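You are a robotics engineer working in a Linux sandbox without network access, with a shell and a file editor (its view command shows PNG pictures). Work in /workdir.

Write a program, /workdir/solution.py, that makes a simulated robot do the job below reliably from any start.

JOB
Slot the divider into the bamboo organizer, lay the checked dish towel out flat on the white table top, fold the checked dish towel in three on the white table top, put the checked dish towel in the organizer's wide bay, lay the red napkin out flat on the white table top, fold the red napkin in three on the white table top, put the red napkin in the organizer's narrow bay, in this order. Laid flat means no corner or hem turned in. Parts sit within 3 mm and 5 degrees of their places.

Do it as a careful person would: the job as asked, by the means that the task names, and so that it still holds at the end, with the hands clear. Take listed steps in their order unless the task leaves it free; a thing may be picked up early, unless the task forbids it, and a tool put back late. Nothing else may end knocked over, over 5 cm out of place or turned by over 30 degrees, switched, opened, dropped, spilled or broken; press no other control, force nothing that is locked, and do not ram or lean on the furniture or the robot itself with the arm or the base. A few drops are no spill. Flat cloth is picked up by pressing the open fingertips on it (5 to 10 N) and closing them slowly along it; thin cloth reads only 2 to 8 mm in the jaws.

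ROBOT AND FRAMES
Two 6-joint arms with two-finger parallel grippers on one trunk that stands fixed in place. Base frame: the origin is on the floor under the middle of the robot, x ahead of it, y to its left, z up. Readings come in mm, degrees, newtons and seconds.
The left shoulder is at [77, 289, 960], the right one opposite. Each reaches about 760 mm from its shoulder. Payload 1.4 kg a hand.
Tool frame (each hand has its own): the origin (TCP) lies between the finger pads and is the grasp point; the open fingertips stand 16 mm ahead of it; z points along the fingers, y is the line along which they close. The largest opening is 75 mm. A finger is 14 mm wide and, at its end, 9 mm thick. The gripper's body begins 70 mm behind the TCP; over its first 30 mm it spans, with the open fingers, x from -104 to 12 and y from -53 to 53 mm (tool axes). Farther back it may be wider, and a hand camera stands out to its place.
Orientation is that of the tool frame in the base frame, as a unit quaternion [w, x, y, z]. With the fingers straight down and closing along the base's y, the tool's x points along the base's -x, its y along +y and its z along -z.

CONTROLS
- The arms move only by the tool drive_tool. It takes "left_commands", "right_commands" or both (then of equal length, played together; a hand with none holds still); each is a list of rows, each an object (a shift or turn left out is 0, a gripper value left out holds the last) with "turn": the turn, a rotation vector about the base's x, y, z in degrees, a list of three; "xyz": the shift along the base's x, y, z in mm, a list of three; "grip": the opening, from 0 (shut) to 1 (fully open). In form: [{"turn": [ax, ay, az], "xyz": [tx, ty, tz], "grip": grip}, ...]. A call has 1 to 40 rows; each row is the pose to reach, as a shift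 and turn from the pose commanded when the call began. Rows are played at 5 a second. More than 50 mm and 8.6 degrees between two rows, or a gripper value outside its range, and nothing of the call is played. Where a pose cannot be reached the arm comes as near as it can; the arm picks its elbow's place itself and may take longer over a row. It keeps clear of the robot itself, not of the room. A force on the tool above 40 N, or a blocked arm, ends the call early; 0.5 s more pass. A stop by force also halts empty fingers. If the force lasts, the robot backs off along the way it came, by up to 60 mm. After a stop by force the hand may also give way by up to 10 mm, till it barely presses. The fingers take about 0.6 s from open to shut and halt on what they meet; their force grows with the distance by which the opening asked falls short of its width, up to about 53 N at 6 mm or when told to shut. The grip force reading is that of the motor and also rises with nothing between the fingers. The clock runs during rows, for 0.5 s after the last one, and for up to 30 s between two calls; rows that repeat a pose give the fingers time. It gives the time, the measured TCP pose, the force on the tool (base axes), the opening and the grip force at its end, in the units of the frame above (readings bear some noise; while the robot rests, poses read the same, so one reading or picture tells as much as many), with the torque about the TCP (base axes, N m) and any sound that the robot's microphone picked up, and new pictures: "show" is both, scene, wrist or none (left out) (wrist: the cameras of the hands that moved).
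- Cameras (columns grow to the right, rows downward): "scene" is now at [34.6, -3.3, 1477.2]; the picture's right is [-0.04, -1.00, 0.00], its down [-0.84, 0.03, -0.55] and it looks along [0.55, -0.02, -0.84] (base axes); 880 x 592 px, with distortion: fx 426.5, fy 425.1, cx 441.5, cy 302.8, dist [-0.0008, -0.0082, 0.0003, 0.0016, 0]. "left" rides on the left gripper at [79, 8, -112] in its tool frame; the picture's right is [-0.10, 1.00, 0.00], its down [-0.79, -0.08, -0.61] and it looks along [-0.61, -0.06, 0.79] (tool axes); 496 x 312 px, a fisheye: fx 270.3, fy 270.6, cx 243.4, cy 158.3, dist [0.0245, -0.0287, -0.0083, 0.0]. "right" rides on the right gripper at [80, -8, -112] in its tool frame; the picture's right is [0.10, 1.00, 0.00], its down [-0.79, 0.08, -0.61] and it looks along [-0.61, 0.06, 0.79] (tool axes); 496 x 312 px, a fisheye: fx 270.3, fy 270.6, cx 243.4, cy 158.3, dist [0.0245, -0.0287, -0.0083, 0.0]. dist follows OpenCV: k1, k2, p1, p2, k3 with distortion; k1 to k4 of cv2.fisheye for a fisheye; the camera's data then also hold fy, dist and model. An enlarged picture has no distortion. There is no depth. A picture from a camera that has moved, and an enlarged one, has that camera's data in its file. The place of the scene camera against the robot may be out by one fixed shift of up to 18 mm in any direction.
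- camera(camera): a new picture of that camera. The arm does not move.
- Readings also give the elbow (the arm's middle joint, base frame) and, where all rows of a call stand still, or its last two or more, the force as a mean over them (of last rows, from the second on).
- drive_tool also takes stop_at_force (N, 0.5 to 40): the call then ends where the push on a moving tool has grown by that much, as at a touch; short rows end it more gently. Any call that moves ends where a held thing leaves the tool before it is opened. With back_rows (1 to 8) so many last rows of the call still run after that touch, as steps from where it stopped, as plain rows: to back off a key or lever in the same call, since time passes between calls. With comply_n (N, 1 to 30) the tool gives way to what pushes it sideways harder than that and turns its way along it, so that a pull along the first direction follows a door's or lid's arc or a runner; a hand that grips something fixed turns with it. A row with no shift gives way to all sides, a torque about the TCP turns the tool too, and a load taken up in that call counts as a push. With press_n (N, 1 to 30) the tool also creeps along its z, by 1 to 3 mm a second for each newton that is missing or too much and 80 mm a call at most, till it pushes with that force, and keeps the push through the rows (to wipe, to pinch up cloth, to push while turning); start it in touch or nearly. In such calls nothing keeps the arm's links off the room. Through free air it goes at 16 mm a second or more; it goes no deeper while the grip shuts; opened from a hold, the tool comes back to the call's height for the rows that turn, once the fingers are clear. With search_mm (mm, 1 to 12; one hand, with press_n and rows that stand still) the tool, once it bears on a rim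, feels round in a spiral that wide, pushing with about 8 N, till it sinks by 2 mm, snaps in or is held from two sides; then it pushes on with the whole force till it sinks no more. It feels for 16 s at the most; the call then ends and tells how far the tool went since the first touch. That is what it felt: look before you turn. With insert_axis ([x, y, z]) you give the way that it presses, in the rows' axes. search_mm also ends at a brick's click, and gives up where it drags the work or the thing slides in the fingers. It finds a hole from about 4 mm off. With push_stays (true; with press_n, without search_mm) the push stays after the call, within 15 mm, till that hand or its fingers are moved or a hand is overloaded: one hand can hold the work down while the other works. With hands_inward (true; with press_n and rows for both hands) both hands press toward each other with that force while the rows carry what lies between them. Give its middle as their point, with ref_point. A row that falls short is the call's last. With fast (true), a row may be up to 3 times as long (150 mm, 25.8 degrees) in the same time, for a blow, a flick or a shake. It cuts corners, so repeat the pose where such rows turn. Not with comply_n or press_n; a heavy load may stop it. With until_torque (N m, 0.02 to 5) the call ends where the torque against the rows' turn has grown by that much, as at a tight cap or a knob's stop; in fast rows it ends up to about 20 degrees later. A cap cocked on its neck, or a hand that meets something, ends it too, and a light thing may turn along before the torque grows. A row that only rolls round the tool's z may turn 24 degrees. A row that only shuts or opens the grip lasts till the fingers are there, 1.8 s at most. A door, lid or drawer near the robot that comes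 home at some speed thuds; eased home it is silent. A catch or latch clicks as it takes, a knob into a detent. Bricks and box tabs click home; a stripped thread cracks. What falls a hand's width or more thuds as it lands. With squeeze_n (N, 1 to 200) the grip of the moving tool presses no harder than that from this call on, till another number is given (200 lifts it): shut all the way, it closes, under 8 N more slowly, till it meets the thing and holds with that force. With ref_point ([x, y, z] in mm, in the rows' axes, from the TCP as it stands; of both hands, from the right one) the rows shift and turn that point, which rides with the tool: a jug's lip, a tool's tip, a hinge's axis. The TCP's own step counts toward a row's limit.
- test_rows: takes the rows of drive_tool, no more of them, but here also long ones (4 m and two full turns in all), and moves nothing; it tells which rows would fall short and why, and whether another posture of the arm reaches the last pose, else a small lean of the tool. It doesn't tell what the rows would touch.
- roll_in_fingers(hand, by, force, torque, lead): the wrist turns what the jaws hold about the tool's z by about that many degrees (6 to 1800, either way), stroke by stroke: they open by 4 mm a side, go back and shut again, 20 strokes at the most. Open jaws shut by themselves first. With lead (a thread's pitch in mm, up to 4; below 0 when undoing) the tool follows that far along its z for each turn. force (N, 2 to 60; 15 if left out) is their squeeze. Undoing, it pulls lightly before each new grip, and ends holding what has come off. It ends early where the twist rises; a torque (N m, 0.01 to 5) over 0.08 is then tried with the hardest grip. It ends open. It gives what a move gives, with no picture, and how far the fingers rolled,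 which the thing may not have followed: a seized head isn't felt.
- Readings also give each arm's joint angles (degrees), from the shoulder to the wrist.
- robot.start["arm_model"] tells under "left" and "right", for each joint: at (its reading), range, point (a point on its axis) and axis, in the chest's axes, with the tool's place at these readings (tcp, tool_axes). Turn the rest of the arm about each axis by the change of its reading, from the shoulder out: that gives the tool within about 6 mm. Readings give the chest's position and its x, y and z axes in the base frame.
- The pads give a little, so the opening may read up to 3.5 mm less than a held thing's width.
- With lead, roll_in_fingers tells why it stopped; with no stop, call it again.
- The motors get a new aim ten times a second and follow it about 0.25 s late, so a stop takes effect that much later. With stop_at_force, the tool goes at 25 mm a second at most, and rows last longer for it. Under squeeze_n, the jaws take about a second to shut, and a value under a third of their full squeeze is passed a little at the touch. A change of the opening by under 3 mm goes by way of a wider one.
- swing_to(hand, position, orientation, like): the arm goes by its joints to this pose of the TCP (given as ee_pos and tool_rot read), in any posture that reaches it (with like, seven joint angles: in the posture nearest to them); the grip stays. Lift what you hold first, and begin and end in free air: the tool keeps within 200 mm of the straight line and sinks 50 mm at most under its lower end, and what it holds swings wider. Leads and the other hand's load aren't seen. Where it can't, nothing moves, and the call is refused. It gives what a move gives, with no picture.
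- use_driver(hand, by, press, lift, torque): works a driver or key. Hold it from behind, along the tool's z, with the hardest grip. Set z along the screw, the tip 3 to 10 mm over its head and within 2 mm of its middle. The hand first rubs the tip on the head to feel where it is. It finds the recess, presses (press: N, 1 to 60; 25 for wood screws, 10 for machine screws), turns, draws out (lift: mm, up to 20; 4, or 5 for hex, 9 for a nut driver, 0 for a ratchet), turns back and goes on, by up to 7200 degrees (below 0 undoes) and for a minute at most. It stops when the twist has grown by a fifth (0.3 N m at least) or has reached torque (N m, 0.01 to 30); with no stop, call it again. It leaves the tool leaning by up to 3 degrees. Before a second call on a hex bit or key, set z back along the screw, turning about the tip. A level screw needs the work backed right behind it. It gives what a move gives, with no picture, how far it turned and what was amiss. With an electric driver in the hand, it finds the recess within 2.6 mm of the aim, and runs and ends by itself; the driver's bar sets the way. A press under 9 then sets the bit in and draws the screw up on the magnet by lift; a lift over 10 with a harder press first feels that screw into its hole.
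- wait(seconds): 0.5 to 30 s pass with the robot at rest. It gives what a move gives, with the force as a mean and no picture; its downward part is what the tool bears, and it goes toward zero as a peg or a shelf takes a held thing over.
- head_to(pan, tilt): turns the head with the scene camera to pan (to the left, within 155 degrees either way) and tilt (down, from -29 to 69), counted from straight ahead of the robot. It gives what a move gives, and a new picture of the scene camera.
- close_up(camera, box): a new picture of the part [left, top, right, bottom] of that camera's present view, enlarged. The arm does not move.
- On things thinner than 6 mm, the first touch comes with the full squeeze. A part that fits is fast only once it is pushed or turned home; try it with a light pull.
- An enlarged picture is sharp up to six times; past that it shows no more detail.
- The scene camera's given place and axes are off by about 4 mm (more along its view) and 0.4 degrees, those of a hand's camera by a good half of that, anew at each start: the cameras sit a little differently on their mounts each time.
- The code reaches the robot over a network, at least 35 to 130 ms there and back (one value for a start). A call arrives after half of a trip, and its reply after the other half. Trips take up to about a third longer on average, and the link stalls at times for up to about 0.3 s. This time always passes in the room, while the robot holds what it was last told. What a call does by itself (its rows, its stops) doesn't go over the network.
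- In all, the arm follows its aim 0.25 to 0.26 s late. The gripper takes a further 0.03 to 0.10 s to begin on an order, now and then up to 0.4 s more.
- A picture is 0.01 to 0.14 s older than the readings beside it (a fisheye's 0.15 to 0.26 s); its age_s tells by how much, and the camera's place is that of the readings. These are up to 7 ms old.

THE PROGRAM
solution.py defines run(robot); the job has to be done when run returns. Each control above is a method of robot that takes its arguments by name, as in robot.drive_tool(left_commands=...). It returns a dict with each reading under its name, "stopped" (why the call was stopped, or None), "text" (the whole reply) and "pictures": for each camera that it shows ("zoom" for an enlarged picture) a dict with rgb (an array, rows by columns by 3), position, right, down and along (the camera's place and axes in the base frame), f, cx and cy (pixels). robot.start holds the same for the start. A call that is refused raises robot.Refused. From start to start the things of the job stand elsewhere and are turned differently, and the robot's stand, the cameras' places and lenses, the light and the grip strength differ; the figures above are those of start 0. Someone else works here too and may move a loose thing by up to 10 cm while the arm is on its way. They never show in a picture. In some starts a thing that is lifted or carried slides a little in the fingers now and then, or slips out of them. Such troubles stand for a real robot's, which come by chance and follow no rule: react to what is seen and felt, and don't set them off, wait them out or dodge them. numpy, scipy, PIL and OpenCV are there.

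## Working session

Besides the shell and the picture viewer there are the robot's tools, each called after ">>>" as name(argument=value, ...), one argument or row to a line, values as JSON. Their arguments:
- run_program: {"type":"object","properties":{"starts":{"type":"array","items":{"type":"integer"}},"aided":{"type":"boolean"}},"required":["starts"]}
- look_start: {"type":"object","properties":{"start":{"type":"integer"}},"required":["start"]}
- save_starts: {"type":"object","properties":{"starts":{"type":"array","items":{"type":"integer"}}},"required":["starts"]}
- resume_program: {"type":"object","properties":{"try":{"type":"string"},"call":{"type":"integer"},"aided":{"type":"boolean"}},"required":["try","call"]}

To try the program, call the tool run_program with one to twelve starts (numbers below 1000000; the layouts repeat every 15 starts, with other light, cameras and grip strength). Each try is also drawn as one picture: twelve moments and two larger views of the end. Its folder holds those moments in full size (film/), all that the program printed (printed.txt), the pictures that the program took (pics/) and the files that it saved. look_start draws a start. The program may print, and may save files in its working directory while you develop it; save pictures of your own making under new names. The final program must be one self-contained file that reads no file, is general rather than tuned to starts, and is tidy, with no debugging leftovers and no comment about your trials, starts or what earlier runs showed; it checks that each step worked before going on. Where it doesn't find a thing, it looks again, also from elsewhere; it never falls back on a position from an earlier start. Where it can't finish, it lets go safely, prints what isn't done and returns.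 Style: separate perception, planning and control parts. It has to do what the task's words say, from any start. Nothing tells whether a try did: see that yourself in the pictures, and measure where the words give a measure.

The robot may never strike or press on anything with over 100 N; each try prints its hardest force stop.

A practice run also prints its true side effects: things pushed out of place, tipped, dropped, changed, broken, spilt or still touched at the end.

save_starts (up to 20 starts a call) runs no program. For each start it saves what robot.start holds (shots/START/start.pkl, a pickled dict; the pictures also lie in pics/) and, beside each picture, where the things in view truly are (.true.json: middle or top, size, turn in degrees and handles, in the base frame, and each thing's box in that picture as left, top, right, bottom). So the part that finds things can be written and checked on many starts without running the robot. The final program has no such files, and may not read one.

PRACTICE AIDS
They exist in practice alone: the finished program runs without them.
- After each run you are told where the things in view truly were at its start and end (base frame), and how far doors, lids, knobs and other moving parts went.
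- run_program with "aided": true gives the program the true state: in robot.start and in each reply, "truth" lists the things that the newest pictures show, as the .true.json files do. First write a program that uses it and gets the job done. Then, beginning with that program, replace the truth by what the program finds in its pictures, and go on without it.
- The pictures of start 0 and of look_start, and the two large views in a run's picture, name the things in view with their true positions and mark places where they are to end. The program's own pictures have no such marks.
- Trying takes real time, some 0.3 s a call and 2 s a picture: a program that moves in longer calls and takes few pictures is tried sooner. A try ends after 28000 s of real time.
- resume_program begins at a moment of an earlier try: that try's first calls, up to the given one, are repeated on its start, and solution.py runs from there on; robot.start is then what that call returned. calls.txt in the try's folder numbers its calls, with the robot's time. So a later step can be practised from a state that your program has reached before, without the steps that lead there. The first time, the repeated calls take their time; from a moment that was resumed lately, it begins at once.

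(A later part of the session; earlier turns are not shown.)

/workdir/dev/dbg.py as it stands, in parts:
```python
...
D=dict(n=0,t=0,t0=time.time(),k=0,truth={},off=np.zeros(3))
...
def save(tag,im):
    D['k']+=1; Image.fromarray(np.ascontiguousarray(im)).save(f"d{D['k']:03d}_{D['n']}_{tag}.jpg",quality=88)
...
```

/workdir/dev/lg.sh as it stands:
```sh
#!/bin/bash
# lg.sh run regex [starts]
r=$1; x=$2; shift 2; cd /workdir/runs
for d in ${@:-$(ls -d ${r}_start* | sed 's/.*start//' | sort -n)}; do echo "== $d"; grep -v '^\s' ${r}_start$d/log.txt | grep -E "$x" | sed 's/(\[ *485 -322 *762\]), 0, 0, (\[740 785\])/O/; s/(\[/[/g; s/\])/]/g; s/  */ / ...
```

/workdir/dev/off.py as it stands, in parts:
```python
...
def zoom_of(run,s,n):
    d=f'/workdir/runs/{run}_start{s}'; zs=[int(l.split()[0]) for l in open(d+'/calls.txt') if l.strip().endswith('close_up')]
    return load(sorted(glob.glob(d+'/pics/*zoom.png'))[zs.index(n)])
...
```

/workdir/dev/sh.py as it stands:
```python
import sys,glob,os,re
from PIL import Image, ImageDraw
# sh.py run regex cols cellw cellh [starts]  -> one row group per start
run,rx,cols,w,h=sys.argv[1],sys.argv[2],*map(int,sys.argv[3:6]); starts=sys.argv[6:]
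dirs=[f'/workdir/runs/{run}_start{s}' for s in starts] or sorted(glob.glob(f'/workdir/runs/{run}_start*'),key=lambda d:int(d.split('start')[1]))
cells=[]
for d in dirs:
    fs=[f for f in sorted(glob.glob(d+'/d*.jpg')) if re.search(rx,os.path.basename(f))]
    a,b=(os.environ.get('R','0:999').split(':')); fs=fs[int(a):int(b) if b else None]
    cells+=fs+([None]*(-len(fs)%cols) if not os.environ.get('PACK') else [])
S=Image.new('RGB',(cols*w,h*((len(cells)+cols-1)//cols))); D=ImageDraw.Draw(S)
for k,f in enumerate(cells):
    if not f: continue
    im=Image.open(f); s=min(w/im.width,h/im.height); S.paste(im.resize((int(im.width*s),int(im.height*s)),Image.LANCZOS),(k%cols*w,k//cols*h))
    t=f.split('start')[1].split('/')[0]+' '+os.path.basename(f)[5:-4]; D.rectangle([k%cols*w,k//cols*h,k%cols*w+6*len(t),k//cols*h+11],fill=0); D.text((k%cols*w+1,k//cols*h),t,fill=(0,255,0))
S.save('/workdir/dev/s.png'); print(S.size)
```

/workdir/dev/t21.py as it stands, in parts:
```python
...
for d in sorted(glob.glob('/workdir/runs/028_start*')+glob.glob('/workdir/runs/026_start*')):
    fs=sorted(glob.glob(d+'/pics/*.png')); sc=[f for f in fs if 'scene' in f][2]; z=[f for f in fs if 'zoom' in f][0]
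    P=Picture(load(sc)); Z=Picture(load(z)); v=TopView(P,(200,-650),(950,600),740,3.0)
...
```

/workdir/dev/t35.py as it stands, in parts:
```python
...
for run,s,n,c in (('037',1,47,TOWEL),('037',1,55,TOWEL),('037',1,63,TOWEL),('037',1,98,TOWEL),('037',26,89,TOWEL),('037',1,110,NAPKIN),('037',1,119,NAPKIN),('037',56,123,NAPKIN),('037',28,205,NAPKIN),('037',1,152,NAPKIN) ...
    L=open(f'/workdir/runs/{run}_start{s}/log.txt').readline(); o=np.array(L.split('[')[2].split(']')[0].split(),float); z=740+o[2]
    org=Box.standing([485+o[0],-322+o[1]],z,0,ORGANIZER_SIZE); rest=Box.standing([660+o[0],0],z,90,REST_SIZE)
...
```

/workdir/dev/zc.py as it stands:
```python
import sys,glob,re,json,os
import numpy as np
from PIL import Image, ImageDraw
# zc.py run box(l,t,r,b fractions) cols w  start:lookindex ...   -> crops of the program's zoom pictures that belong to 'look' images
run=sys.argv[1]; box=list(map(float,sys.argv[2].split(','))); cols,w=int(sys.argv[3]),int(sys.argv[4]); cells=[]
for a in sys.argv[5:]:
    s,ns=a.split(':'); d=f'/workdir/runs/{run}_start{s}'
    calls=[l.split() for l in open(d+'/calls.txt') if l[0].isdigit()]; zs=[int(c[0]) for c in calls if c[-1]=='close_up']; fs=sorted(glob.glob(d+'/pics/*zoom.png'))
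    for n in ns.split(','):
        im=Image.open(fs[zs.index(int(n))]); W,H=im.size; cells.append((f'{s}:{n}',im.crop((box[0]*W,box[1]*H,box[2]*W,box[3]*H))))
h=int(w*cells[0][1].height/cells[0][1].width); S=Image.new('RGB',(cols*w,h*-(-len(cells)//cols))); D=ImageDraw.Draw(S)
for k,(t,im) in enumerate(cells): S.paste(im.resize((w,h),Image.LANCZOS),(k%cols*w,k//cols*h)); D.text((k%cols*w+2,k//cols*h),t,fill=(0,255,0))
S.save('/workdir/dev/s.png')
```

```bash
cd /workdir && W=170 dev/lg.sh 038 'SETB|Error|keep|edge|fold |pinched|!' ; grep -h -B1 -A3 'Error' runs/038_*/log.txt | tail -20
```

```text
== 1
[45 t=61] keep s0
[47 t=61] look che cover 0.29 c [476. 38.1] [129.1 194.6] yaw 18.51 slack inf fold 136.95 | true [[371, 108, 741], [403, -46, 741], [545, -16, 748], [517, 165, 743]] 799.
[62 t=84] look che cover 0.8 c [480.6 25.8] [221.6 320. ] yaw -5.05 slack inf fold 190.65 | true [[321, -127, 741], [588, -138, 741], [582, 250, 743], [400, 212, 741]] 78
[77 t=105] look che cover 0.98 c [452.9 67.9] [263.6 372. ] yaw 0.18 slack 19.55 fold 242.71 | true [[324, 248, 742], [315, -116, 741], [580, -121, 741], [581, 265, 745]]
[91 t=127] look che cover 0.99 c [454.2 56.2] [263.3 376.4] yaw 1.59 slack 18.17 fold 247.04 | true [[323, 232, 742], [321, -135, 741], [588, -131, 741], [580, 256, 745]]
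[91 t=127] edge
[107 t=152] look che cover 1.0 c [441.9 56.9] [263.5 381.4] yaw -0.42 slack 2.46 fold 252.07 | true [[315, 249, 741], [310, -133, 741], [572, -135, 741], [573, 249, 745]]
[107 t=152] keep flatc
[107 t=152] fold {'left': ([560.1, 119.6], 0, (20.0)), 'right': ([324.6, 121.4], 0, (20.0))}
[118 t=175] pinched {'left': 2.7, 'right': 2.7}
[125 t=190] look che cover 0.35 c [445.6 -58.7] [267.7 131.8] yaw -4.9 slack 250.51 fold 10.36 | true [[312, -112, 758], [571, -135, 742], [584, -7, 746], [320, 20, 741]]
[125 t=190] keep foldc
[135 t=207] pinched {'right': 4.9}
[149 t=235] keep inc
[151 t=235] look red cover 0.28 c [479. 346.9] [110.8 128.1] yaw 27.01 slack inf fold 136.23 | true [[414, 399, 741], [418, 287, 741], [564, 294, 746], [516, 414, 753]] 8
[161 t=254] look red cover 0.66 c [430.2 40.2] [168.8 228.5] yaw -29.54 slack 85.08 fold 145.55 | true [[311, -18, 741], [441, -112, 741], [563, 91, 741], [389, 181, 741]
[176 t=278] look red cover 0.8 c [472.2 98.3] [196.5 240.8] yaw -1.11 slack 46.54 fold 157.79 | true [[369, -20, 741], [573, -28, 741], [575, 210, 741], [378, 219, 741]] 
[193 t=303] look red cover 0.81 c [421.2 91.2] [198.7 240.9] yaw 0.05 slack 47.18 fold 157.87 | true [[327, 215, 741], [321, -32, 741], [526, -31, 741], [523, 204, 741]] 
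[204 t=324] look red cover 0.82 c [463.4 98.4] [199.9 241.7] yaw -1.99 slack 46.17 fold 158.67 | true [[357, -20, 741], [563, -29, 741], [568, 212, 741], [371, 224, 741]]
[204 t=324] edge
[219 t=350] look red cover 0.97 c [437.8 100.6] [242.4 236.7] yaw -2.46 slack 6.35 fold 153.68 | true [[317, -14, 741], [556, -28, 741], [564, 210, 741], [326, 230, 741]]
[219 t=350] keep flatr
[219 t=350] fold {'left': ([546.6, 135.4], -17, (14.0)), 'right': ([331.4, 144.7], 13, (26.0))}
[230 t=372] pinched {'left': 2.4, 'right': 2.5}
[237 t=384] look red cover 0.39 c [436. 41.7] [229.7 93.7] yaw -6.75 slack inf fold 27.25 | true [[310, 7, 742], [522, -40, 741], [557, 63, 741], [318, 105, 741]] 778.0
[237 t=384] keep foldr
[244 t=398] pinched {'right': 4.0}
[251 t=409] pinched {'right': 7.6}
[265 t=436] keep inr
== 7
[46 t=66] keep s0
[48 t=66] look che cover 0.29 c [474.7 38.2] [129.3 194.1] yaw 18.77 slack inf fold 136.73 | true [[371, 108, 741], [403, -46, 741], [545, -16, 748], [517, 165, 743]] 799
[63 t=89] look che cover 0.77 c [476.8 23.2] [213.9 314.6] yaw -7.36 slack inf fold 185.25 | true [[320, -123, 741], [585, -138, 741], [583, 247, 743], [402, 210, 741]] 7
[79 t=112] look che cover 0.98 c [452.4 62.7] [263.2 372.7] yaw -0.03 slack 17.15 fold 243.36 | true [[326, 245, 741], [316, -122, 741], [581, -129, 741], [584, 257, 745]
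[95 t=135] look che cover 0.98 c [450.6 63.5] [263.8 372.9] yaw 0.29 slack 17.58 fold 243.61 | true [[324, 245, 741], [316, -123, 741], [580, -127, 741], [582, 259, 745]]
[95 t=135] edge
[110 t=158] look che cover 0.98 c [438.8 61.1] [262.2 374.4] yaw -0.96 slack 18.21 fold 245.09 | true [[306, -123, 741], [563, -133, 741], [577, 251, 745], [322, 244, 741
[126 t=185] look che cover 1.0 c [443.7 55.6] [264.7 378.8] yaw 1.78 slack 16.59 fold 249.45 | true [[317, 232, 744], [315, -137, 741], [583, -132, 741], [575, 252, 745]]
[142 t=210] look che cover 0.99 c [447.2 62. ] [262. 375.8] yaw 0.72 slack 20.28 fold 246.46 | true [[319, 243, 741], [315, -122, 741], [583, -131, 741], [577, 254, 745]]
[142 t=210] edge
[158 t=236] look che cover 0.99 c [437.4 60.8] [265.2 374.1] yaw 1.49 slack 18.37 fold 244.72 | true [[314, 241, 741], [310, -126, 741], [574, -129, 741], [570, 253, 745]
[175 t=260] look che cover 0.99 c [438.9 62. ] [263. 375.9] yaw 0.99 slack 17.75 fold 246.56 | true [[315, 244, 741], [309, -124, 741], [574, -129, 741], [571, 254, 745]]
[175 t=260] edge
[191 t=284] look che cover 0.98 c [428.6 57.3] [262.7 376. ] yaw -0.5 slack 20.73 fold 246.69 | true [[311, 240, 741], [296, -124, 741], [558, -139, 741], [565, 247, 745]
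[207 t=311] look che cover 1.0 c [448.1 57.9] [265.5 378.3] yaw 0.8 slack 20.0 fold 248.94 | true [[323, 237, 745], [317, -128, 741], [585, -135, 741], [583, 251, 745]] 7
[223 t=333] look che cover 1.0 c [447.6 59.3] [265.2 377.4] yaw 0.44 slack 17.0 fold 248.08 | true [[322, 241, 744], [316, -127, 741], [582, -134, 741], [583, 251, 745]] 
[223 t=333] edge
[239 t=360] look che cover 0.99 c [440.1 58.5] [264.3 374.5] yaw 0.43 slack 18.53 fold 245.2 | true [[320, 241, 741], [311, -126, 741], [573, -134, 741], [575, 249, 745]]
[254 t=380] look che cover 0.98 c [441. 61.6] [262.9 374.7] yaw -0.57 slack 18.68 fold 245.35 | true [[320, 247, 741], [307, -118, 741], [571, -134, 741], [576, 249, 745]
[254 t=380] edge
[269 t=403] look che cover 0.98 c [429.4 58. ] [262.8 376. ] yaw -1.58 slack 20.08 fold 246.68 | true [[293, -120, 741], [555, -141, 741], [569, 245, 745], [315, 244, 741
[284 t=428] look che cover 1.0 c [449.4 58.6] [265.5 378.1] yaw 0.52 slack 20.48 fold 248.78 | true [[326, 239, 744], [317, -126, 741], [585, -135, 741], [586, 251, 745]]
[297 t=448] SETBACK the checked dish towel does not lie flat
== 26
[47 t=68] keep s0
[49 t=68] look che cover 0.3 c [476.8 37.7] [130.2 195.5] yaw 18.66 slack inf fold 135.79 | true [[371, 108, 741], [403, -46, 741], [545, -16, 748], [517, 165, 743]] 799.
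[60 t=87] look che cover 0.79 c [477.8 25.5] [221.7 323.4] yaw -3.72 slack inf fold 194.08 | true [[397, 212, 741], [321, -129, 741], [587, -137, 741], [575, 246, 743]] 7
[75 t=109] look che cover 0.98 c [452.2 66.3] [263.7 372.2] yaw 0.24 slack 19.38 fold 242.84 | true [[322, 248, 742], [316, -117, 741], [580, -122, 741], [578, 262, 745]]
[90 t=133] look che cover 1.0 c [452. 55.9] [264.7 376.2] yaw 2.17 slack 19.82 fold 246.89 | true [[317, 232, 742], [321, -134, 741], [587, -131, 741], [574, 256, 745]] 7
[90 t=133] edge
[106 t=159] look che cover 0.99 c [442.9 53.4] [263.7 375.5] yaw 0.55 slack 20.84 fold 246.21 | true [[318, 233, 741], [311, -132, 741], [572, -136, 741], [571, 249, 745]
[121 t=186] look che cover 0.97 c [451.8 60.8] [259.4 373.1] yaw 0.35 slack 25.26 fold 243.81 | true [[321, 242, 741], [319, -118, 741], [584, -133, 741], [576, 252, 745]
[121 t=186] edge
[132 t=206] look che cover 0.99 c [438.5 59.9] [263.3 378.1] yaw -0.63 slack 10.14 fold 248.76 | true [[315, -129, 741], [564, -140, 741], [573, 243, 745], [312, 257, 741
[147 t=229] look che cover 1.02 c [451.4 61.4] [266.3 382.8] yaw -0.28 slack 4.94 fold 253.49 | true [[319, 256, 741], [319, -124, 741], [585, -135, 741], [584, 251, 745]
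[147 t=229] keep flatc
[147 t=229] fold {'left': ([569.9, 124.6], 0, (26.0)), 'right': ([330.5, 125.8], 0, (26.0))}
[158 t=253] pinched {'left': 2.7, 'right': 2.7}
[165 t=269] look che cover 0.41 c [451.3 -38.4] [270. 152.4] yaw -0.4 slack inf fold 23.02 | true [[318, 40, 741], [325, -113, 741], [587, -117, 741], [583, 37, 746]] 750
[165 t=269] keep foldc
[175 t=287] pinched {'right': 3.7}
[182 t=298] pinched {'right': 3.2}
[189 t=309] pinched {'right': 2.6}
[196 t=320] pinched {'right': 1.8}
[199 t=325] SETBACK the fingers do not get hold of the checked dish towel
== 28
[45 t=61] keep s0
[47 t=61] look che cover 0.29 c [474.8 41.7] [130.4 201.5] yaw 20.64 slack inf fold 135.61 | true [[371, 108, 741], [403, -45, 741], [545, -16, 748], [517, 165, 743]] 799
[62 t=84] look che cover 0.8 c [476.8 30. ] [223.1 331. ] yaw -3.48 slack inf fold 201.64 | true [[319, -126, 741], [585, -140, 741], [583, 247, 743], [400, 213, 741]] 78
[77 t=105] look che cover 0.99 c [453.7 64. ] [264.3 372.5] yaw -0.3 slack 19.47 fold 243.12 | true [[326, 246, 741], [316, -119, 741], [580, -127, 741], [585, 259, 745]]
[92 t=128] look che cover 0.99 c [451.4 57.7] [265.1 373.7] yaw 1.72 slack 18.84 fold 244.4 | true [[320, 234, 741], [320, -133, 741], [586, -128, 741], [578, 256, 745]] 
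[92 t=128] edge
[108 t=152] look che cover 0.98 c [441.9 57.2] [263.5 373.3] yaw 1.48 slack 20.69 fold 243.97 | true [[316, 234, 741], [313, -130, 741], [575, -129, 741], [567, 255, 745]
[125 t=180] look che cover 0.98 c [449. 63.9] [261.4 374.3] yaw 0.43 slack 20.93 fold 244.98 | true [[320, 247, 741], [317, -117, 741], [583, -128, 741], [576, 257, 745]]
[125 t=180] edge
[140 t=204] look che cover 1.01 c [437.8 64.6] [265.9 381.5] yaw -0.97 slack 3.79 fold 252.18 | true [[313, 262, 741], [306, -122, 741], [569, -132, 741], [574, 251, 745]
[140 t=204] keep flatc
[140 t=204] fold {'left': ([557.9, 126.1], -16, (26.0)), 'right': ([317. , 130.2], 14, (20.0))}
[151 t=227] pinched {'left': 2.8, 'right': 0.0}
[158 t=244] pinched {'right': 1.9}
[165 t=258] look che cover 0.42 c [443. -39.6] [269.5 156.2] yaw -2.15 slack 258.89 fold 27.15 | true [[311, -122, 752], [571, -110, 741], [584, 21, 743], [318, 52, 741]]
[165 t=258] keep foldc
[175 t=274] pinched {'right': 8.1}
[189 t=302] keep inc
[191 t=302] look red cover 0.28 c [478.8 347.3] [111.9 129.3] yaw 27.13 slack inf fold 135.06 | true [[414, 399, 741], [418, 287, 741], [564, 294, 746], [516, 414, 753]] 
[201 t=321] look red cover 0.64 c [428.4 50.4] [159.5 238. ] yaw -24.69 slack inf fold 155.0 | true [[311, -16, 742], [451, -96, 741], [551, 117, 741], [382, 204, 748]] 7
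[216 t=348] look red cover 0.95 c [452.4 94. ] [235.5 237.9] yaw -0.01 slack 7.54 fold 154.9 | true [[338, 216, 741], [333, -22, 741], [575, -27, 741], [573, 211, 741]] 7
[232 t=369] look red cover 0.98 c [441.9 93.4] [240.5 239.5] yaw 1.22 slack 7.43 fold 156.52 | true [[324, 219, 741], [322, -29, 741], [569, -23, 741], [563, 211, 741]] 7
[247 t=390] look red cover 0.99 c [442. 92.8] [241.3 240.5] yaw 0.7 slack 5.42 fold 157.53 | true [[325, 219, 741], [321, -29, 741], [568, -26, 741], [565, 212, 741]] 745
[247 t=390] keep flatr
[247 t=390] fold {'left': ([548.1, 134.2], -14, (32.0)), 'right': ([334.9, 131.6], 16, (32.0))}
[258 t=412] pinched {'left': 2.2, 'right': 0.0}
[265 t=424] pinched {'right': 0.0}
[272 t=434] pinched {'right': 0.0}
[279 t=445] pinched {'right': 0.0}
[282 t=450] SETBACK the fingers do not get hold of the red napkin
== 31
[44 t=62] keep s0
[46 t=62] look che cover 0.3 c [477. 38.6] [129.6 195. ] yaw 18.23 slack inf fold 136.39 | true [[371, 108, 741], [403, -46, 741], [545, -16, 748], [517, 165, 743]] 799.0
[61 t=86] look che cover 0.8 c [479.5 23.5] [222.5 321. ] yaw -5.57 slack inf fold 191.63 | true [[318, -127, 741], [585, -142, 741], [582, 246, 743], [399, 207, 741]] 78
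[77 t=109] look che cover 0.99 c [453.6 63.4] [264. 374.1] yaw 0.1 slack 19.23 fold 244.75 | true [[323, 243, 742], [315, -121, 741], [580, -127, 741], [580, 259, 745]] 7
[92 t=134] look che cover 1.0 c [453.1 57.2] [263.9 377.3] yaw 1.61 slack 16.12 fold 247.98 | true [[321, 233, 741], [319, -134, 741], [586, -131, 741], [577, 256, 745]] 
[92 t=134] edge
[107 t=158] look che cover 1.01 c [442.1 58.4] [263.4 384.2] yaw -0.78 slack 1.56 fold 254.83 | true [[314, 252, 741], [309, -132, 741], [570, -136, 741], [573, 247, 745]
[107 t=158] keep flatc
[107 t=158] fold {'left': ([560.6, 120.8], -16, (32.0)), 'right': ([325.3, 124. ], 29, (26.0))}
[118 t=191] pinched {'left': 3.2, 'right': 2.7}
[125 t=211] look che cover 0.37 c [455.4 -50.3] [268. 137.8] yaw -6.19 slack 257.39 fold 10.94 | true [[316, -101, 741], [575, -140, 741], [593, 6, 745], [327, 26, 741]] 
[125 t=211] keep foldc
[135 t=228] pinched {'right': 5.4}
[149 t=257] keep inc
[151 t=257] look red cover 0.28 c [481. 349.2] [111.2 128.8] yaw 26.68 slack inf fold 135.8 | true [[414, 399, 741], [418, 287, 741], [564, 294, 746], [516, 414, 753]] 80
[166 t=283] look red cover 0.64 c [429.8 35.6] [160.5 235.1] yaw -29.31 slack inf fold 152.1 | true [[309, -13, 743], [434, -114, 741], [558, 87, 741], [376, 188, 757]] 7
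[181 t=311] look red cover 0.8 c [472. 91.9] [195.7 242. ] yaw -0.14 slack 49.03 fold 158.98 | true [[376, 210, 741], [369, -29, 743], [574, -31, 741], [572, 207, 741]] 7
[196 t=333] look red cover 0.82 c [422.6 91.1] [199.2 241.7] yaw 0.2 slack 46.67 fold 158.72 | true [[325, 213, 741], [321, -34, 742], [527, -30, 741], [524, 205, 741]] 7
[211 t=359] look red cover 0.82 c [465.1 95. ] [199.2 242.7] yaw -0.42 slack 43.76 fold 159.69 | true [[367, 217, 741], [362, -28, 741], [568, -28, 741], [568, 210, 741]]
[211 t=359] edge
[226 t=385] look red cover 0.98 c [439.4 96.6] [242.3 238.7] yaw -0.51 slack 5.9 fold 155.69 | true [[323, 222, 741], [322, -23, 741], [563, -27, 741], [563, 209, 741]] 7
[226 t=385] keep flatr
[226 t=385] fold {'left': ([546.9, 135.5], -31, (32.0)), 'right': ([331.6, 137.4], -1, (20.0))}
[237 t=408] ! stopped in row 4 (right hand): the held thing left the tool; the commanded pose is now the measured one
[237 t=408] pinched {'left': 2.4, 'right': 0.0}
[244 t=420] pinched {'right': 0.0}
[251 t=432] pinched {'right': 0.0}
[258 t=444] pinched {'right': 0.1}
[261 t=449] SETBACK the fingers do not get hold of the red napkin
== 37
[45 t=64] keep s0
[47 t=64] look che cover 0.3 c [477.6 38.5] [130.2 195.8] yaw 18.51 slack inf fold 135.84 | true [[371, 108, 741], [403, -46, 741], [545, -16, 748], [517, 165, 743]] 799.
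[62 t=88] look che cover 0.78 c [477.7 25. ] [211.7 318.2] yaw -9.14 slack inf fold 188.86 | true [[317, -124, 741], [582, -139, 741], [581, 248, 743], [403, 209, 741]] 7
[78 t=112] look che cover 0.99 c [452.1 62.1] [264.1 373.3] yaw 0.29 slack 19.02 fold 244.01 | true [[321, 243, 741], [315, -123, 741], [580, -128, 741], [578, 258, 745]]
[94 t=136] look che cover 0.98 c [453.4 63.5] [263. 373.5] yaw 0.32 slack 20.69 fold 244.18 | true [[321, 245, 742], [316, -118, 741], [584, -129, 741], [578, 258, 745]] 
[94 t=136] edge
[110 t=162] look che cover 0.99 c [444.7 63.8] [264.8 374. ] yaw 0.11 slack 19.71 fold 244.7 | true [[320, 245, 741], [311, -120, 741], [573, -129, 741], [574, 256, 746]]
[125 t=188] look che cover 1.01 c [446. 58.] [266.2 378.5] yaw 2.07 slack 17.48 fold 249.19 | true [[314, 234, 742], [317, -133, 741], [584, -130, 741], [572, 255, 745]] 
[142 t=214] look che cover 0.98 c [450.4 63. ] [261.2 375.5] yaw 1.08 slack 22.53 fold 246.16 | true [[317, 242, 741], [317, -121, 741], [585, -129, 741], [573, 256, 746]
[142 t=214] edge
[157 t=239] look che cover 1.0 c [436.9 62.1] [264. 380.7] yaw -0.76 slack 5.49 fold 251.36 | true [[309, 257, 741], [309, -128, 741], [564, -137, 741], [571, 246, 746]] 
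[157 t=239] keep flatc
[157 t=239] fold {'left': ([555.7, 123.9], -16, (20.0)), 'right': ([315.7, 127.1], 14, (20.0))}
[168 t=263] pinched {'left': 2.4, 'right': 2.9}
[175 t=283] look che cover 0.3 c [438.4 -47.7] [267. 114.5] yaw -3.11 slack 275.04 fold 14.88 | true [[305, -98, 741], [564, -115, 741], [575, -4, 741], [307, 16, 743]] 7
[175 t=283] keep foldc
[185 t=300] pinched {'right': 4.9}
[199 t=329] keep inc
[201 t=329] look red cover 0.28 c [482. 348.] [111.7 129.2] yaw 26.56 slack inf fold 135.27 | true [[414, 399, 741], [418, 287, 741], [564, 294, 746], [516, 414, 753]] 80
[215 t=353] look red cover 0.65 c [422.3 36. ] [167.1 226.2] yaw -31.8 slack inf fold 143.19 | true [[299, -16, 741], [425, -116, 741], [553, 83, 741], [380, 175, 741]] 7
[230 t=381] look red cover 0.81 c [470.7 96.7] [197.7 242.2] yaw -1.59 slack 46.96 fold 159.19 | true [[363, -22, 741], [569, -28, 741], [573, 210, 741], [376, 219, 741]]
[246 t=405] look red cover 0.82 c [422.5 92.7] [199.3 241.9] yaw 0.13 slack 44.61 fold 158.9 | true [[324, 216, 741], [320, -31, 741], [525, -28, 741], [523, 208, 741]] 7
[261 t=432] look red cover 0.82 c [456.3 99.8] [199.9 242.1] yaw -3.48 slack 43.12 fold 159.15 | true [[346, -17, 741], [551, -29, 741], [565, 212, 741], [364, 227, 741]]
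[261 t=432] edge
[276 t=459] look red cover 0.98 c [429.4 101.3] [243. 237.2] yaw -3.59 slack 5.87 fold 154.23 | true [[305, -12, 741], [544, -28, 741], [559, 209, 741], [320, 233, 741]] 
[292 t=487] look red cover 0.99 c [434.8 103.6] [242.1 240.2] yaw -3.71 slack 6.47 fold 157.16 | true [[310, -9, 741], [550, -26, 741], [566, 212, 741], [323, 235, 741]] 
[292 t=487] keep flatr
[292 t=487] fold {'left': ([545.2, 136.6], -4, (32.0)), 'right': ([329.6, 150.5], -4, (26.0))}
[304 t=508] pinched {'left': 2.0, 'right': 1.4}
[311 t=520] look red cover 0.36 c [432.3 40.7] [248. 85.5] yaw -3.46 slack 163.7 fold 4.92 | true [[312, 3, 741], [553, -9, 743], [560, 70, 742], [316, 95, 741]] 761.0
[311 t=520] keep foldr
[321 t=537] pinched {'right': 4.8}
[335 t=566] keep inr
== 46
[45 t=64] keep s0
[47 t=64] look che cover 0.29 c [476.8 43.2] [131.6 201.1] yaw 22.67 slack inf fold 134.35 | true [[371, 108, 741], [403, -46, 741], [545, -16, 748], [517, 165, 743]] 799
[62 t=88] look che cover 0.79 c [480.2 29.6] [221.8 325.9] yaw -4.75 slack inf fold 196.6 | true [[320, -125, 741], [587, -139, 741], [583, 250, 743], [400, 212, 741]] 78
[77 t=109] look che cover 0.98 c [453.5 67. ] [262.5 373.3] yaw 0.21 slack 19.1 fold 244.0 | true [[323, 246, 741], [316, -119, 741], [581, -123, 741], [579, 263, 745]] 7
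[78 t=116] ! the left forearm leant on something, up to 7 N
[79 t=117] ! the right forearm leant on something, up to 5 N
[91 t=133] look che cover 0.99 c [454.2 57.1] [262.2 377.7] yaw 1.55 slack 17.79 fold 248.39 | true [[321, 232, 743], [321, -135, 741], [589, -132, 741], [578, 256, 745]]
[91 t=133] edge
[107 t=157] look che cover 0.98 c [444.2 57. ] [262.5 376.5] yaw 1.17 slack 17.65 fold 247.14 | true [[316, 231, 747], [315, -133, 741], [577, -132, 741], [570, 252, 745]
[123 t=184] look che cover 0.98 c [450.5 63.9] [259.5 375.6] yaw 0.79 slack 19.05 fold 246.24 | true [[318, 243, 743], [320, -121, 741], [585, -129, 741], [576, 256, 745]
[123 t=184] edge
[138 t=209] look che cover 1.01 c [438.9 63.2] [263.4 382.2] yaw -0.64 slack 4.73 fold 252.84 | true [[311, 258, 741], [309, -127, 741], [570, -134, 741], [572, 249, 745]
[138 t=209] keep flatc
[138 t=209] fold {'left': ([557.4, 125.6], -1, (20.0)), 'right': ([319.9, 128.3], -1, (20.0))}
[149 t=237] pinched {'left': 2.2, 'right': 2.7}
[156 t=253] look che cover 0.33 c [444.4 -50.1] [270.7 121.1] yaw -5.15 slack 263.13 fold 8.24 | true [[309, -102, 741], [572, -125, 741], [580, -7, 747], [315, 22, 741]]
[156 t=253] keep foldc
[166 t=270] pinched {'right': 4.2}
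[173 t=281] pinched {'right': 3.5}
[180 t=292] pinched {'right': 2.7}
[187 t=303] pinched {'right': 0.0}
[190 t=308] SETBACK the fingers do not get hold of the checked dish towel
== 56
[46 t=62] keep s0
[48 t=62] look che cover 0.3 c [475.7 37.9] [130. 196.] yaw 19.01 slack inf fold 136.01 | true [[371, 108, 741], [403, -46, 741], [545, -16, 748], [517, 165, 743]] 799.0
[64 t=87] look che cover 0.8 c [478.2 25.8] [223.6 323.1] yaw -4.55 slack inf fold 193.76 | true [[319, -126, 741], [586, -140, 741], [581, 248, 743], [401, 212, 741]] 78
[79 t=108] look che cover 0.98 c [451.6 67.6] [263.7 372.1] yaw 0.35 slack 20.75 fold 242.75 | true [[322, 248, 741], [314, -116, 741], [579, -122, 741], [579, 264, 745]]
[90 t=125] look che cover 0.99 c [452.3 56.8] [263.2 376.8] yaw 2.16 slack 20.13 fold 247.49 | true [[320, 232, 743], [320, -133, 741], [588, -130, 741], [576, 257, 745]]
[90 t=125] edge
[105 t=148] look che cover 0.98 c [442. 55.5] [263.3 373.8] yaw 1.61 slack 23.62 fold 244.5 | true [[316, 232, 741], [314, -131, 741], [575, -132, 741], [566, 253, 745]] 
[116 t=168] look che cover 0.97 c [448.5 64.5] [261.2 372. ] yaw 0.59 slack 21.08 fold 242.65 | true [[319, 248, 741], [317, -116, 741], [582, -127, 741], [575, 256, 746]
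[116 t=168] edge
[131 t=192] look che cover 0.97 c [436. 61.9] [262.5 372.4] yaw -0.5 slack 21.97 fold 243.09 | true [[316, 245, 742], [307, -119, 741], [563, -134, 741], [572, 248, 745]]
[142 t=212] look che cover 0.99 c [443.5 54.9] [262.9 378.9] yaw 2.54 slack 16.93 fold 249.57 | true [[312, 231, 748], [319, -135, 741], [586, -133, 741], [570, 250, 745]
[157 t=232] look che cover 0.99 c [444. 57.1] [262.3 376.8] yaw 1.87 slack 17.71 fold 247.45 | true [[315, 237, 742], [317, -131, 741], [583, -133, 741], [570, 250, 745]]
[157 t=232] edge
[172 t=255] look che cover 0.99 c [435.2 56. ] [263. 377.6] yaw 0.94 slack 15.3 fold 248.27 | true [[313, 240, 741], [309, -131, 741], [570, -138, 741], [566, 246, 745]] 
[187 t=280] look che cover 1.02 c [450.5 60.7] [265.5 383.1] yaw 0.4 slack 3.29 fold 253.76 | true [[320, 254, 741], [320, -128, 741], [588, -134, 741], [583, 250, 745]] 
[187 t=280] keep flatc
[187 t=280] fold {'left': ([567.8, 125.3], 0, (26.0)), 'right': ([329.3, 123.7], 0, (26.0))}
[198 t=302] pinched {'left': 3.0, 'right': 2.8}
[205 t=317] look che cover 0.41 c [447.7 -46.5] [269.4 152.6] yaw -0.72 slack 231.91 fold 23.26 | true [[316, 31, 741], [321, -122, 741], [584, -128, 741], [582, 27, 747]
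[205 t=317] keep foldc
[215 t=334] pinched {'right': 4.6}
[229 t=362] keep inc
[231 t=362] look red cover 0.28 c [478.5 346.2] [111.3 128.3] yaw 27.12 slack inf fold 135.67 | true [[414, 399, 741], [418, 287, 741], [564, 294, 746], [516, 414, 753]] 
[245 t=386] look red cover 0.64 c [427.7 39.3] [162.7 232.3] yaw -30.02 slack 86.01 fold 149.27 | true [[308, -11, 741], [433, -110, 741], [559, 90, 741], [397, 179, 741]
[261 t=412] look red cover 0.8 c [470.1 99.2] [196.7 241.4] yaw -1.75 slack 50.17 fold 158.44 | true [[364, -17, 741], [569, -27, 741], [573, 210, 741], [380, 222, 741]] 
[276 t=434] look red cover 0.81 c [421.7 92.8] [199. 240.9] yaw 0.14 slack 49.34 fold 157.88 | true [[328, 218, 741], [321, -29, 741], [526, -29, 741], [523, 206, 741]] 7
[287 t=454] look red cover 0.82 c [462. 98.2] [200.1 241. ] yaw -1.58 slack 45.96 fold 158.03 | true [[357, -20, 741], [563, -27, 741], [566, 214, 741], [369, 224, 741]] 
[287 t=454] edge
[302 t=479] look red cover 0.97 c [436.5 99.6] [242.6 236. ] yaw -1.49 slack 7.01 fold 152.99 | true [[317, -15, 741], [557, -26, 741], [561, 213, 741], [323, 229, 741]] 
[317 t=501] look red cover 0.99 c [440.4 98.1] [242.3 240.9] yaw -1.13 slack 2.85 fold 157.93 | true [[318, -20, 741], [562, -27, 741], [567, 215, 741], [324, 226, 741]] 
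[317 t=501] keep flatr
[317 t=501] fold {'left': ([548.4, 136.2], -16, (32.0)), 'right': ([334.1, 140.4], 14, (32.0))}
[328 t=523] pinched {'left': 2.0, 'right': 1.0}
[329 t=524] ! stopped in row 3 (right hand): the held thing left the tool; the commanded pose is now the measured one
[329 t=524] SETBACK the held thing slipped out
```

```bash
cd /workdir && python3 dev/sh.py 038 'lookc' 11 180 150
```

```text
(1980, 1500)
```

View /workdir/dev/s.png

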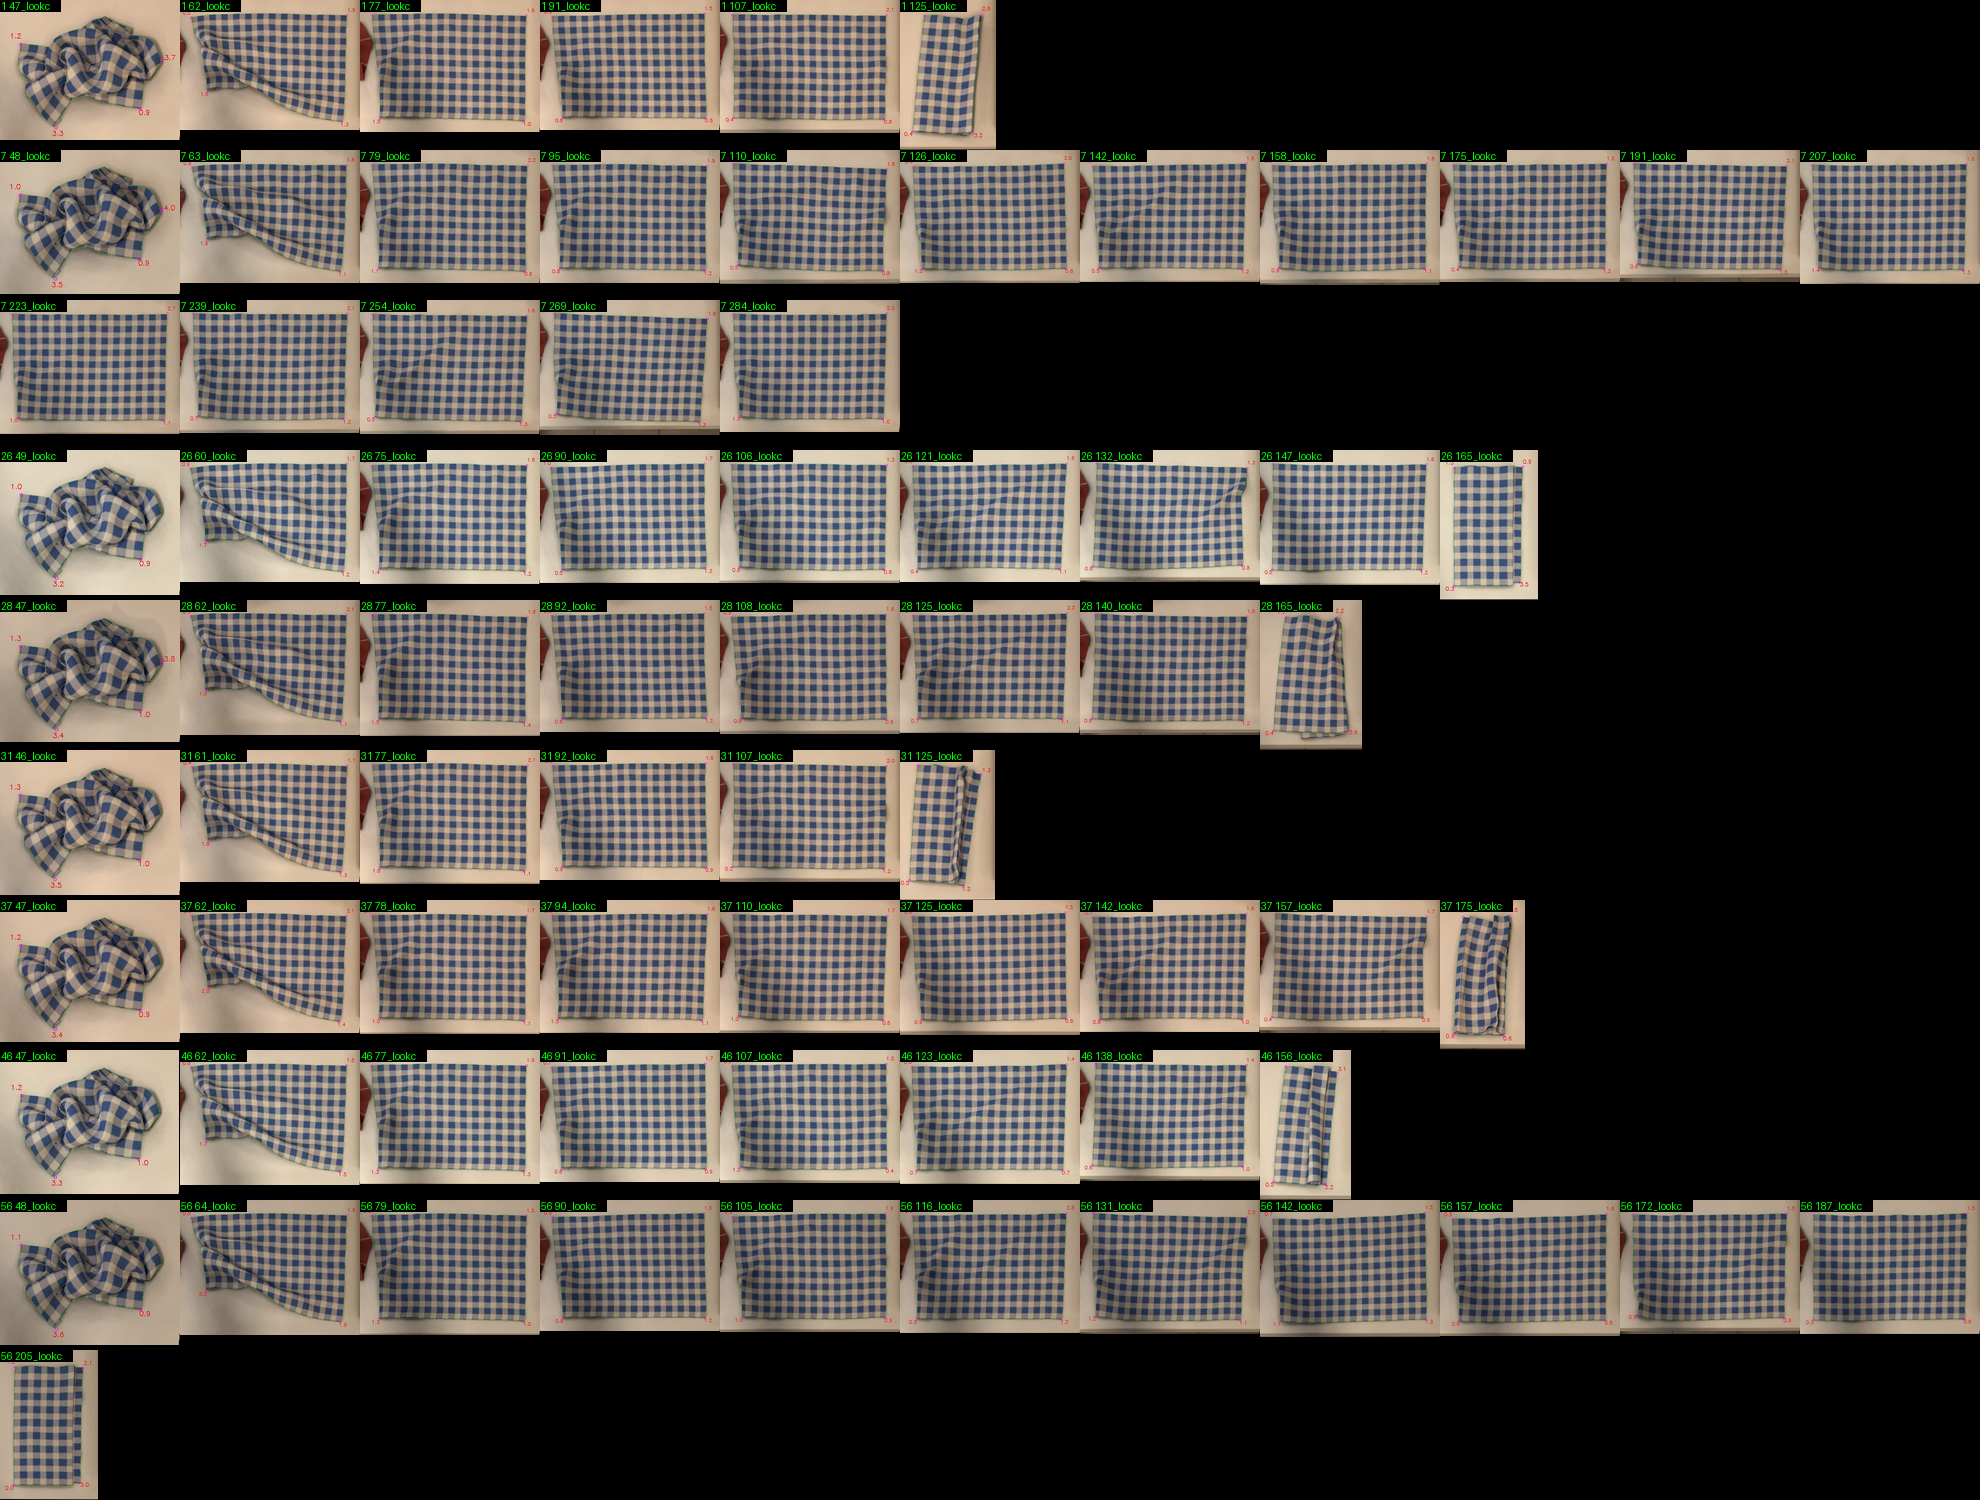

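```bash
cd /workdir && for s in 1 26 28 31 37 46 56; do grep -A12 'keep flatc' runs/038_start$s/log.txt | grep -E 'match|again' | cut -c1-120 | sed "s/^/$s /"; done; for s in 1 28 31 37 56; do grep -A12 'keep flatr' runs/038_start$s/log.txt | grep -E 'match|again' | cut -c1-120 | sed "s/^/$s /"; done; python3 dev/zc.py 038 0.1,0,0.9,1 5 380 1:125,237 26:165 28:165 31:125 37:175,311 46:156 56:205
```

```text
1 [112 t=162] match left [0. 1.] 0.95 z -1.35 off [-0.3  0. ]
1 [113 t=162] match right [-4. 10.] 0.94 z -6.96 off [ 4.7 -8.8]
1 [116 t=166] again {'right': ([1.2, 0.1])}
1 [130 t=200] match right [1. 8.] 0.82 z 2.02 off [-0.7 -6.6]
1 [133 t=204] again {'right': ([1.8, 0.5])}
26 [152 t=239] match left [-1.  2.] 0.97 z 1.6 off [ 6.  -2.8]
26 [153 t=239] match right [-1.  4.] 0.94 z -1.88 off [ 1.7 -4. ]
26 [156 t=244] again {'left': ([ 3.4, -0.1]), 'right': ([-0.1,  0.2])}
26 [170 t=278] match right [0. 5.] 0.98 z 2.18 off [ 1.6 -3.9]
26 [173 t=283] again {'right': ([ 1. , -0.2])}
28 [145 t=214] match left [0. 3.] 0.9 z -0.59 off [ 3.4 -5.3]
28 [146 t=214] match right [ -2. -13.] 0.93 z -8.19 off [ 3.1 15.1]
28 [149 t=218] again {'left': ([ 3.4, -1.8]), 'right': ([-0.9, -0.1])}
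28 [170 t=267] match right [ 0. 16.] 0.93 z 0.16 off [  1.  -15.7]
28 [173 t=271] again {'right': ([-0.2,  0.7])}
31 [112 t=169] match left [5. 2.] 0.87 z -0.04 off [ 1.  -3.7]
31 [113 t=169] match right [ 0. 14.] 0.94 z -6.65 off [  3.5 -12.3]
31 [116 t=173] again {'right': ([ 2.5, -0.1])}
31 [130 t=221] match right [  0. -13.] 0.6 z 1.68 off [ 3.8 14.3]
31 [133 t=225] again {'right': ([3.5, 2.3])}
37 [162 t=250] match left [-3. -1.] 0.98 z 0.38 off [3.1 1.2]
37 [163 t=250] match right [-5. 12.] 0.95 z -7.66 off [ 5.8 -9.3]
37 [166 t=254] again {'right': ([2. , 0.7])}
37 [180 t=293] match right [-3. 12.] 0.78 z 0.93 off [  5.9 -10.8]
37 [183 t=297] again {'right': ([1.9, 0.6])}
46 [143 t=219] match left [1. 3.] 0.95 z -0.63 off [ 1.1 -3.3]
46 [144 t=219] match right [-2.  7.] 0.94 z -6.52 off [ 1.7 -7. ]
46 [147 t=224] again {'right': ([ 0.9, -0.7])}
46 [161 t=263] match right [-1. -9.] 0.71 z 0.87 off [ 4.8 12. ]
46 [164 t=266] again {'right': ([4.3, 2.7])}
56 [192 t=289] match left [2. 1.] 0.98 z 1.62 off [ 1.  -2.3]
56 [193 t=289] match right [-2.  9.] 0.91 z -3.94 off [ 2.1 -7.4]
56 [196 t=293] again {'right': ([ 0.8, -0.1])}
56 [210 t=327] match right [ 5. 12.] 0.97 z 3.3 off [ -3.6 -10.5]
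56 [213 t=331] again {'right': ([1. , 1.1])}
1 [224 t=359] match left [1. 0.] 0.96 z -1.08 off [-2.2 -0.6]
1 [225 t=359] match right [-3.  3.] 0.97 z -6.95 off [4.5 0.4]
1 [228 t=363] again {'right': ([2.2, 0.8])}
1 [242 t=394] match right [0. 4.] 0.98 z -0.24 off [ 1.1 -3.3]
28 [252 t=400] match left [ 2. -3.] 0.92 z 0.79 off [ 5.9 -0. ]
28 [253 t=400] match right [-2.  2.] 0.93 z -7.73 off [ 1.9 -1. ]
28 [256 t=404] again {'left': ([ 5.4, -1. ])}
31 [231 t=395] match left [ 6. -1.] 0.95 z 0.68 off [ 1.  -1.4]
31 [232 t=395] match right [-3.  6.] 0.98 z -7.96 off [ 3.6 -2.8]
31 [235 t=399] again {'right': ([0.6, 1.5])}
37 [297 t=497] match left [-1. -3.] 0.94 z 1.57 off [6.4 1.8]
37 [298 t=497] match right [-4.  7.] 0.97 z -8.58 off [ 6.2 -3.3]
37 [302 t=502] again {'left': ([ 5.8, -0.4]), 'right': ([3.2, 3.4])}
37 [316 t=530] match right [-3.  6.] 0.97 z -0.65 off [ 4.4 -5.5]
37 [319 t=534] again {'right': ([0.7, 1.9])}
56 [322 t=510] match left [5. 1.] 0.91 z 1.11 off [ 3.3 -4.4]
56 [323 t=510] match right [0. 1.] 0.95 z -4.33 off [ 1.7 -0.8]
56 [326 t=514] again {'left': ([ 4. , -1.8])}
```

View /workdir/dev/s.png

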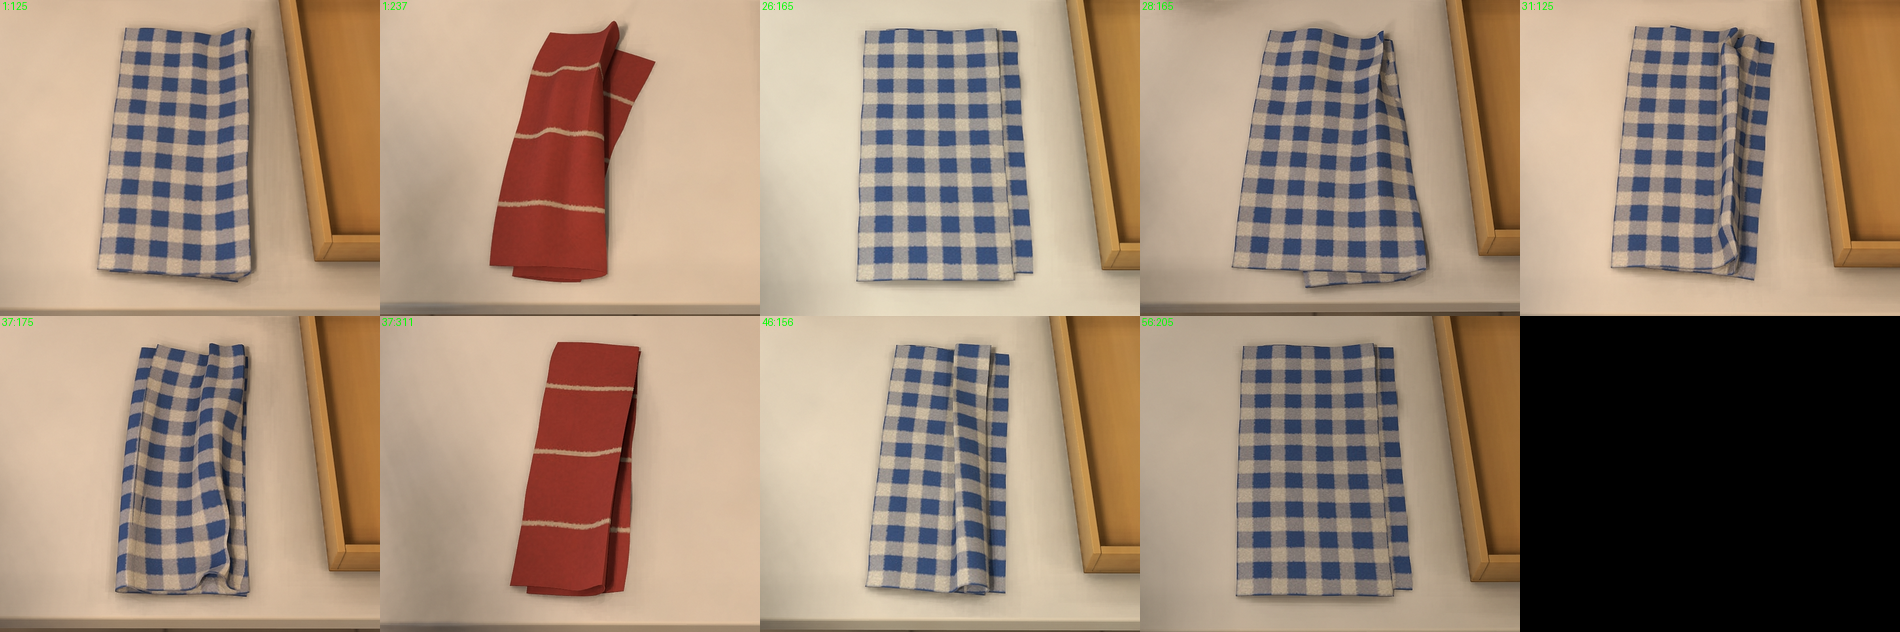

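```bash
cd /workdir && sed -n 245,262p runs/038_start28/calls.txt | cut -c1-200; cat > dev/hp.py <<'EOF'
import sys,glob
from PIL import Image, ImageDraw
# hp.py run cols w start:call,...   -> the hand/scene pictures taken by these 'camera' calls
run=sys.argv[1]; cols,w=int(sys.argv[2]),int(sys.argv[3]); cells=[]
for a in sys.argv[4:]:
    s,ns=a.split(':'); d=f'/workdir/runs/{run}_start{s}'
    calls=[l.split() for l in open(d+'/calls.txt') if l[0].isdigit()]; zs=[int(c[0]) for c in calls if c[-1] in('close_up','camera','head_to')]
    fs=[f for f in sorted(glob.glob(d+'/pics/*.png')) if not f.split('/')[-1].startswith('000')]
    assert len(fs)==len(zs),(len(fs),len(zs))
    for n in ns.split(','): cells.append((f'{s}:{n}',Image.open(fs[zs.index(int(n))])))
h=int(w*cells[0][1].height/cells[0][1].width); S=Image.new('RGB',(cols*w,h*-(-len(cells)//cols))); D=ImageDraw.Draw(S)
for k,(t,im) in enumerate(cells): S.paste(im.resize((w,h),Image.LANCZOS),(k%cols*w,k//cols*h)); D.text((k%cols*w+2,k//cols*h),t,fill=(0,255,0))
S.save('/workdir/dev/s.png')
EOF
python3 dev/hp.py 038 3 600 28:253,146 31:232,113 26:153 56:193; ls runs/038_start28/film runs/038_start28 | head -30
```

```text
245 390.3 s drive_tool
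246 390.4 s camera
247 390.6 s close_up
248 395.7 s drive_tool
249 397.1 s drive_tool
250 398.4 s drive_tool
251 399.7 s wait
252 399.8 s camera
253 399.9 s camera
254 401.2 s drive_tool
255 402.4 s drive_tool
256 403.7 s drive_tool
257 410.9 s drive_tool
258 412.2 s drive_tool
259 413.6 s drive_tool
260 415.8 s drive_tool
261 417.1 s drive_tool
262 418.3 s drive_tool
runs/038_start28:
calls.txt
d001_47_lookc.jpg
d002_62_lookc.jpg
d003_77_lookc.jpg
d004_92_lookc.jpg
d005_108_lookc.jpg
d006_125_lookc.jpg
d007_140_lookc.jpg
d008_165_lookc.jpg
d009_178_hang.jpg
d010_181_over.jpg
d011_189_done.jpg
d012_191_lookr.jpg
d013_201_lookr.jpg
d014_216_lookr.jpg
d015_232_lookr.jpg
d016_247_lookr.jpg
film
film.png
flatc.pkl
flatr.pkl
foldc.pkl
inc.pkl
log.txt
pics
printed.txt
s0.pkl
solution.py
```

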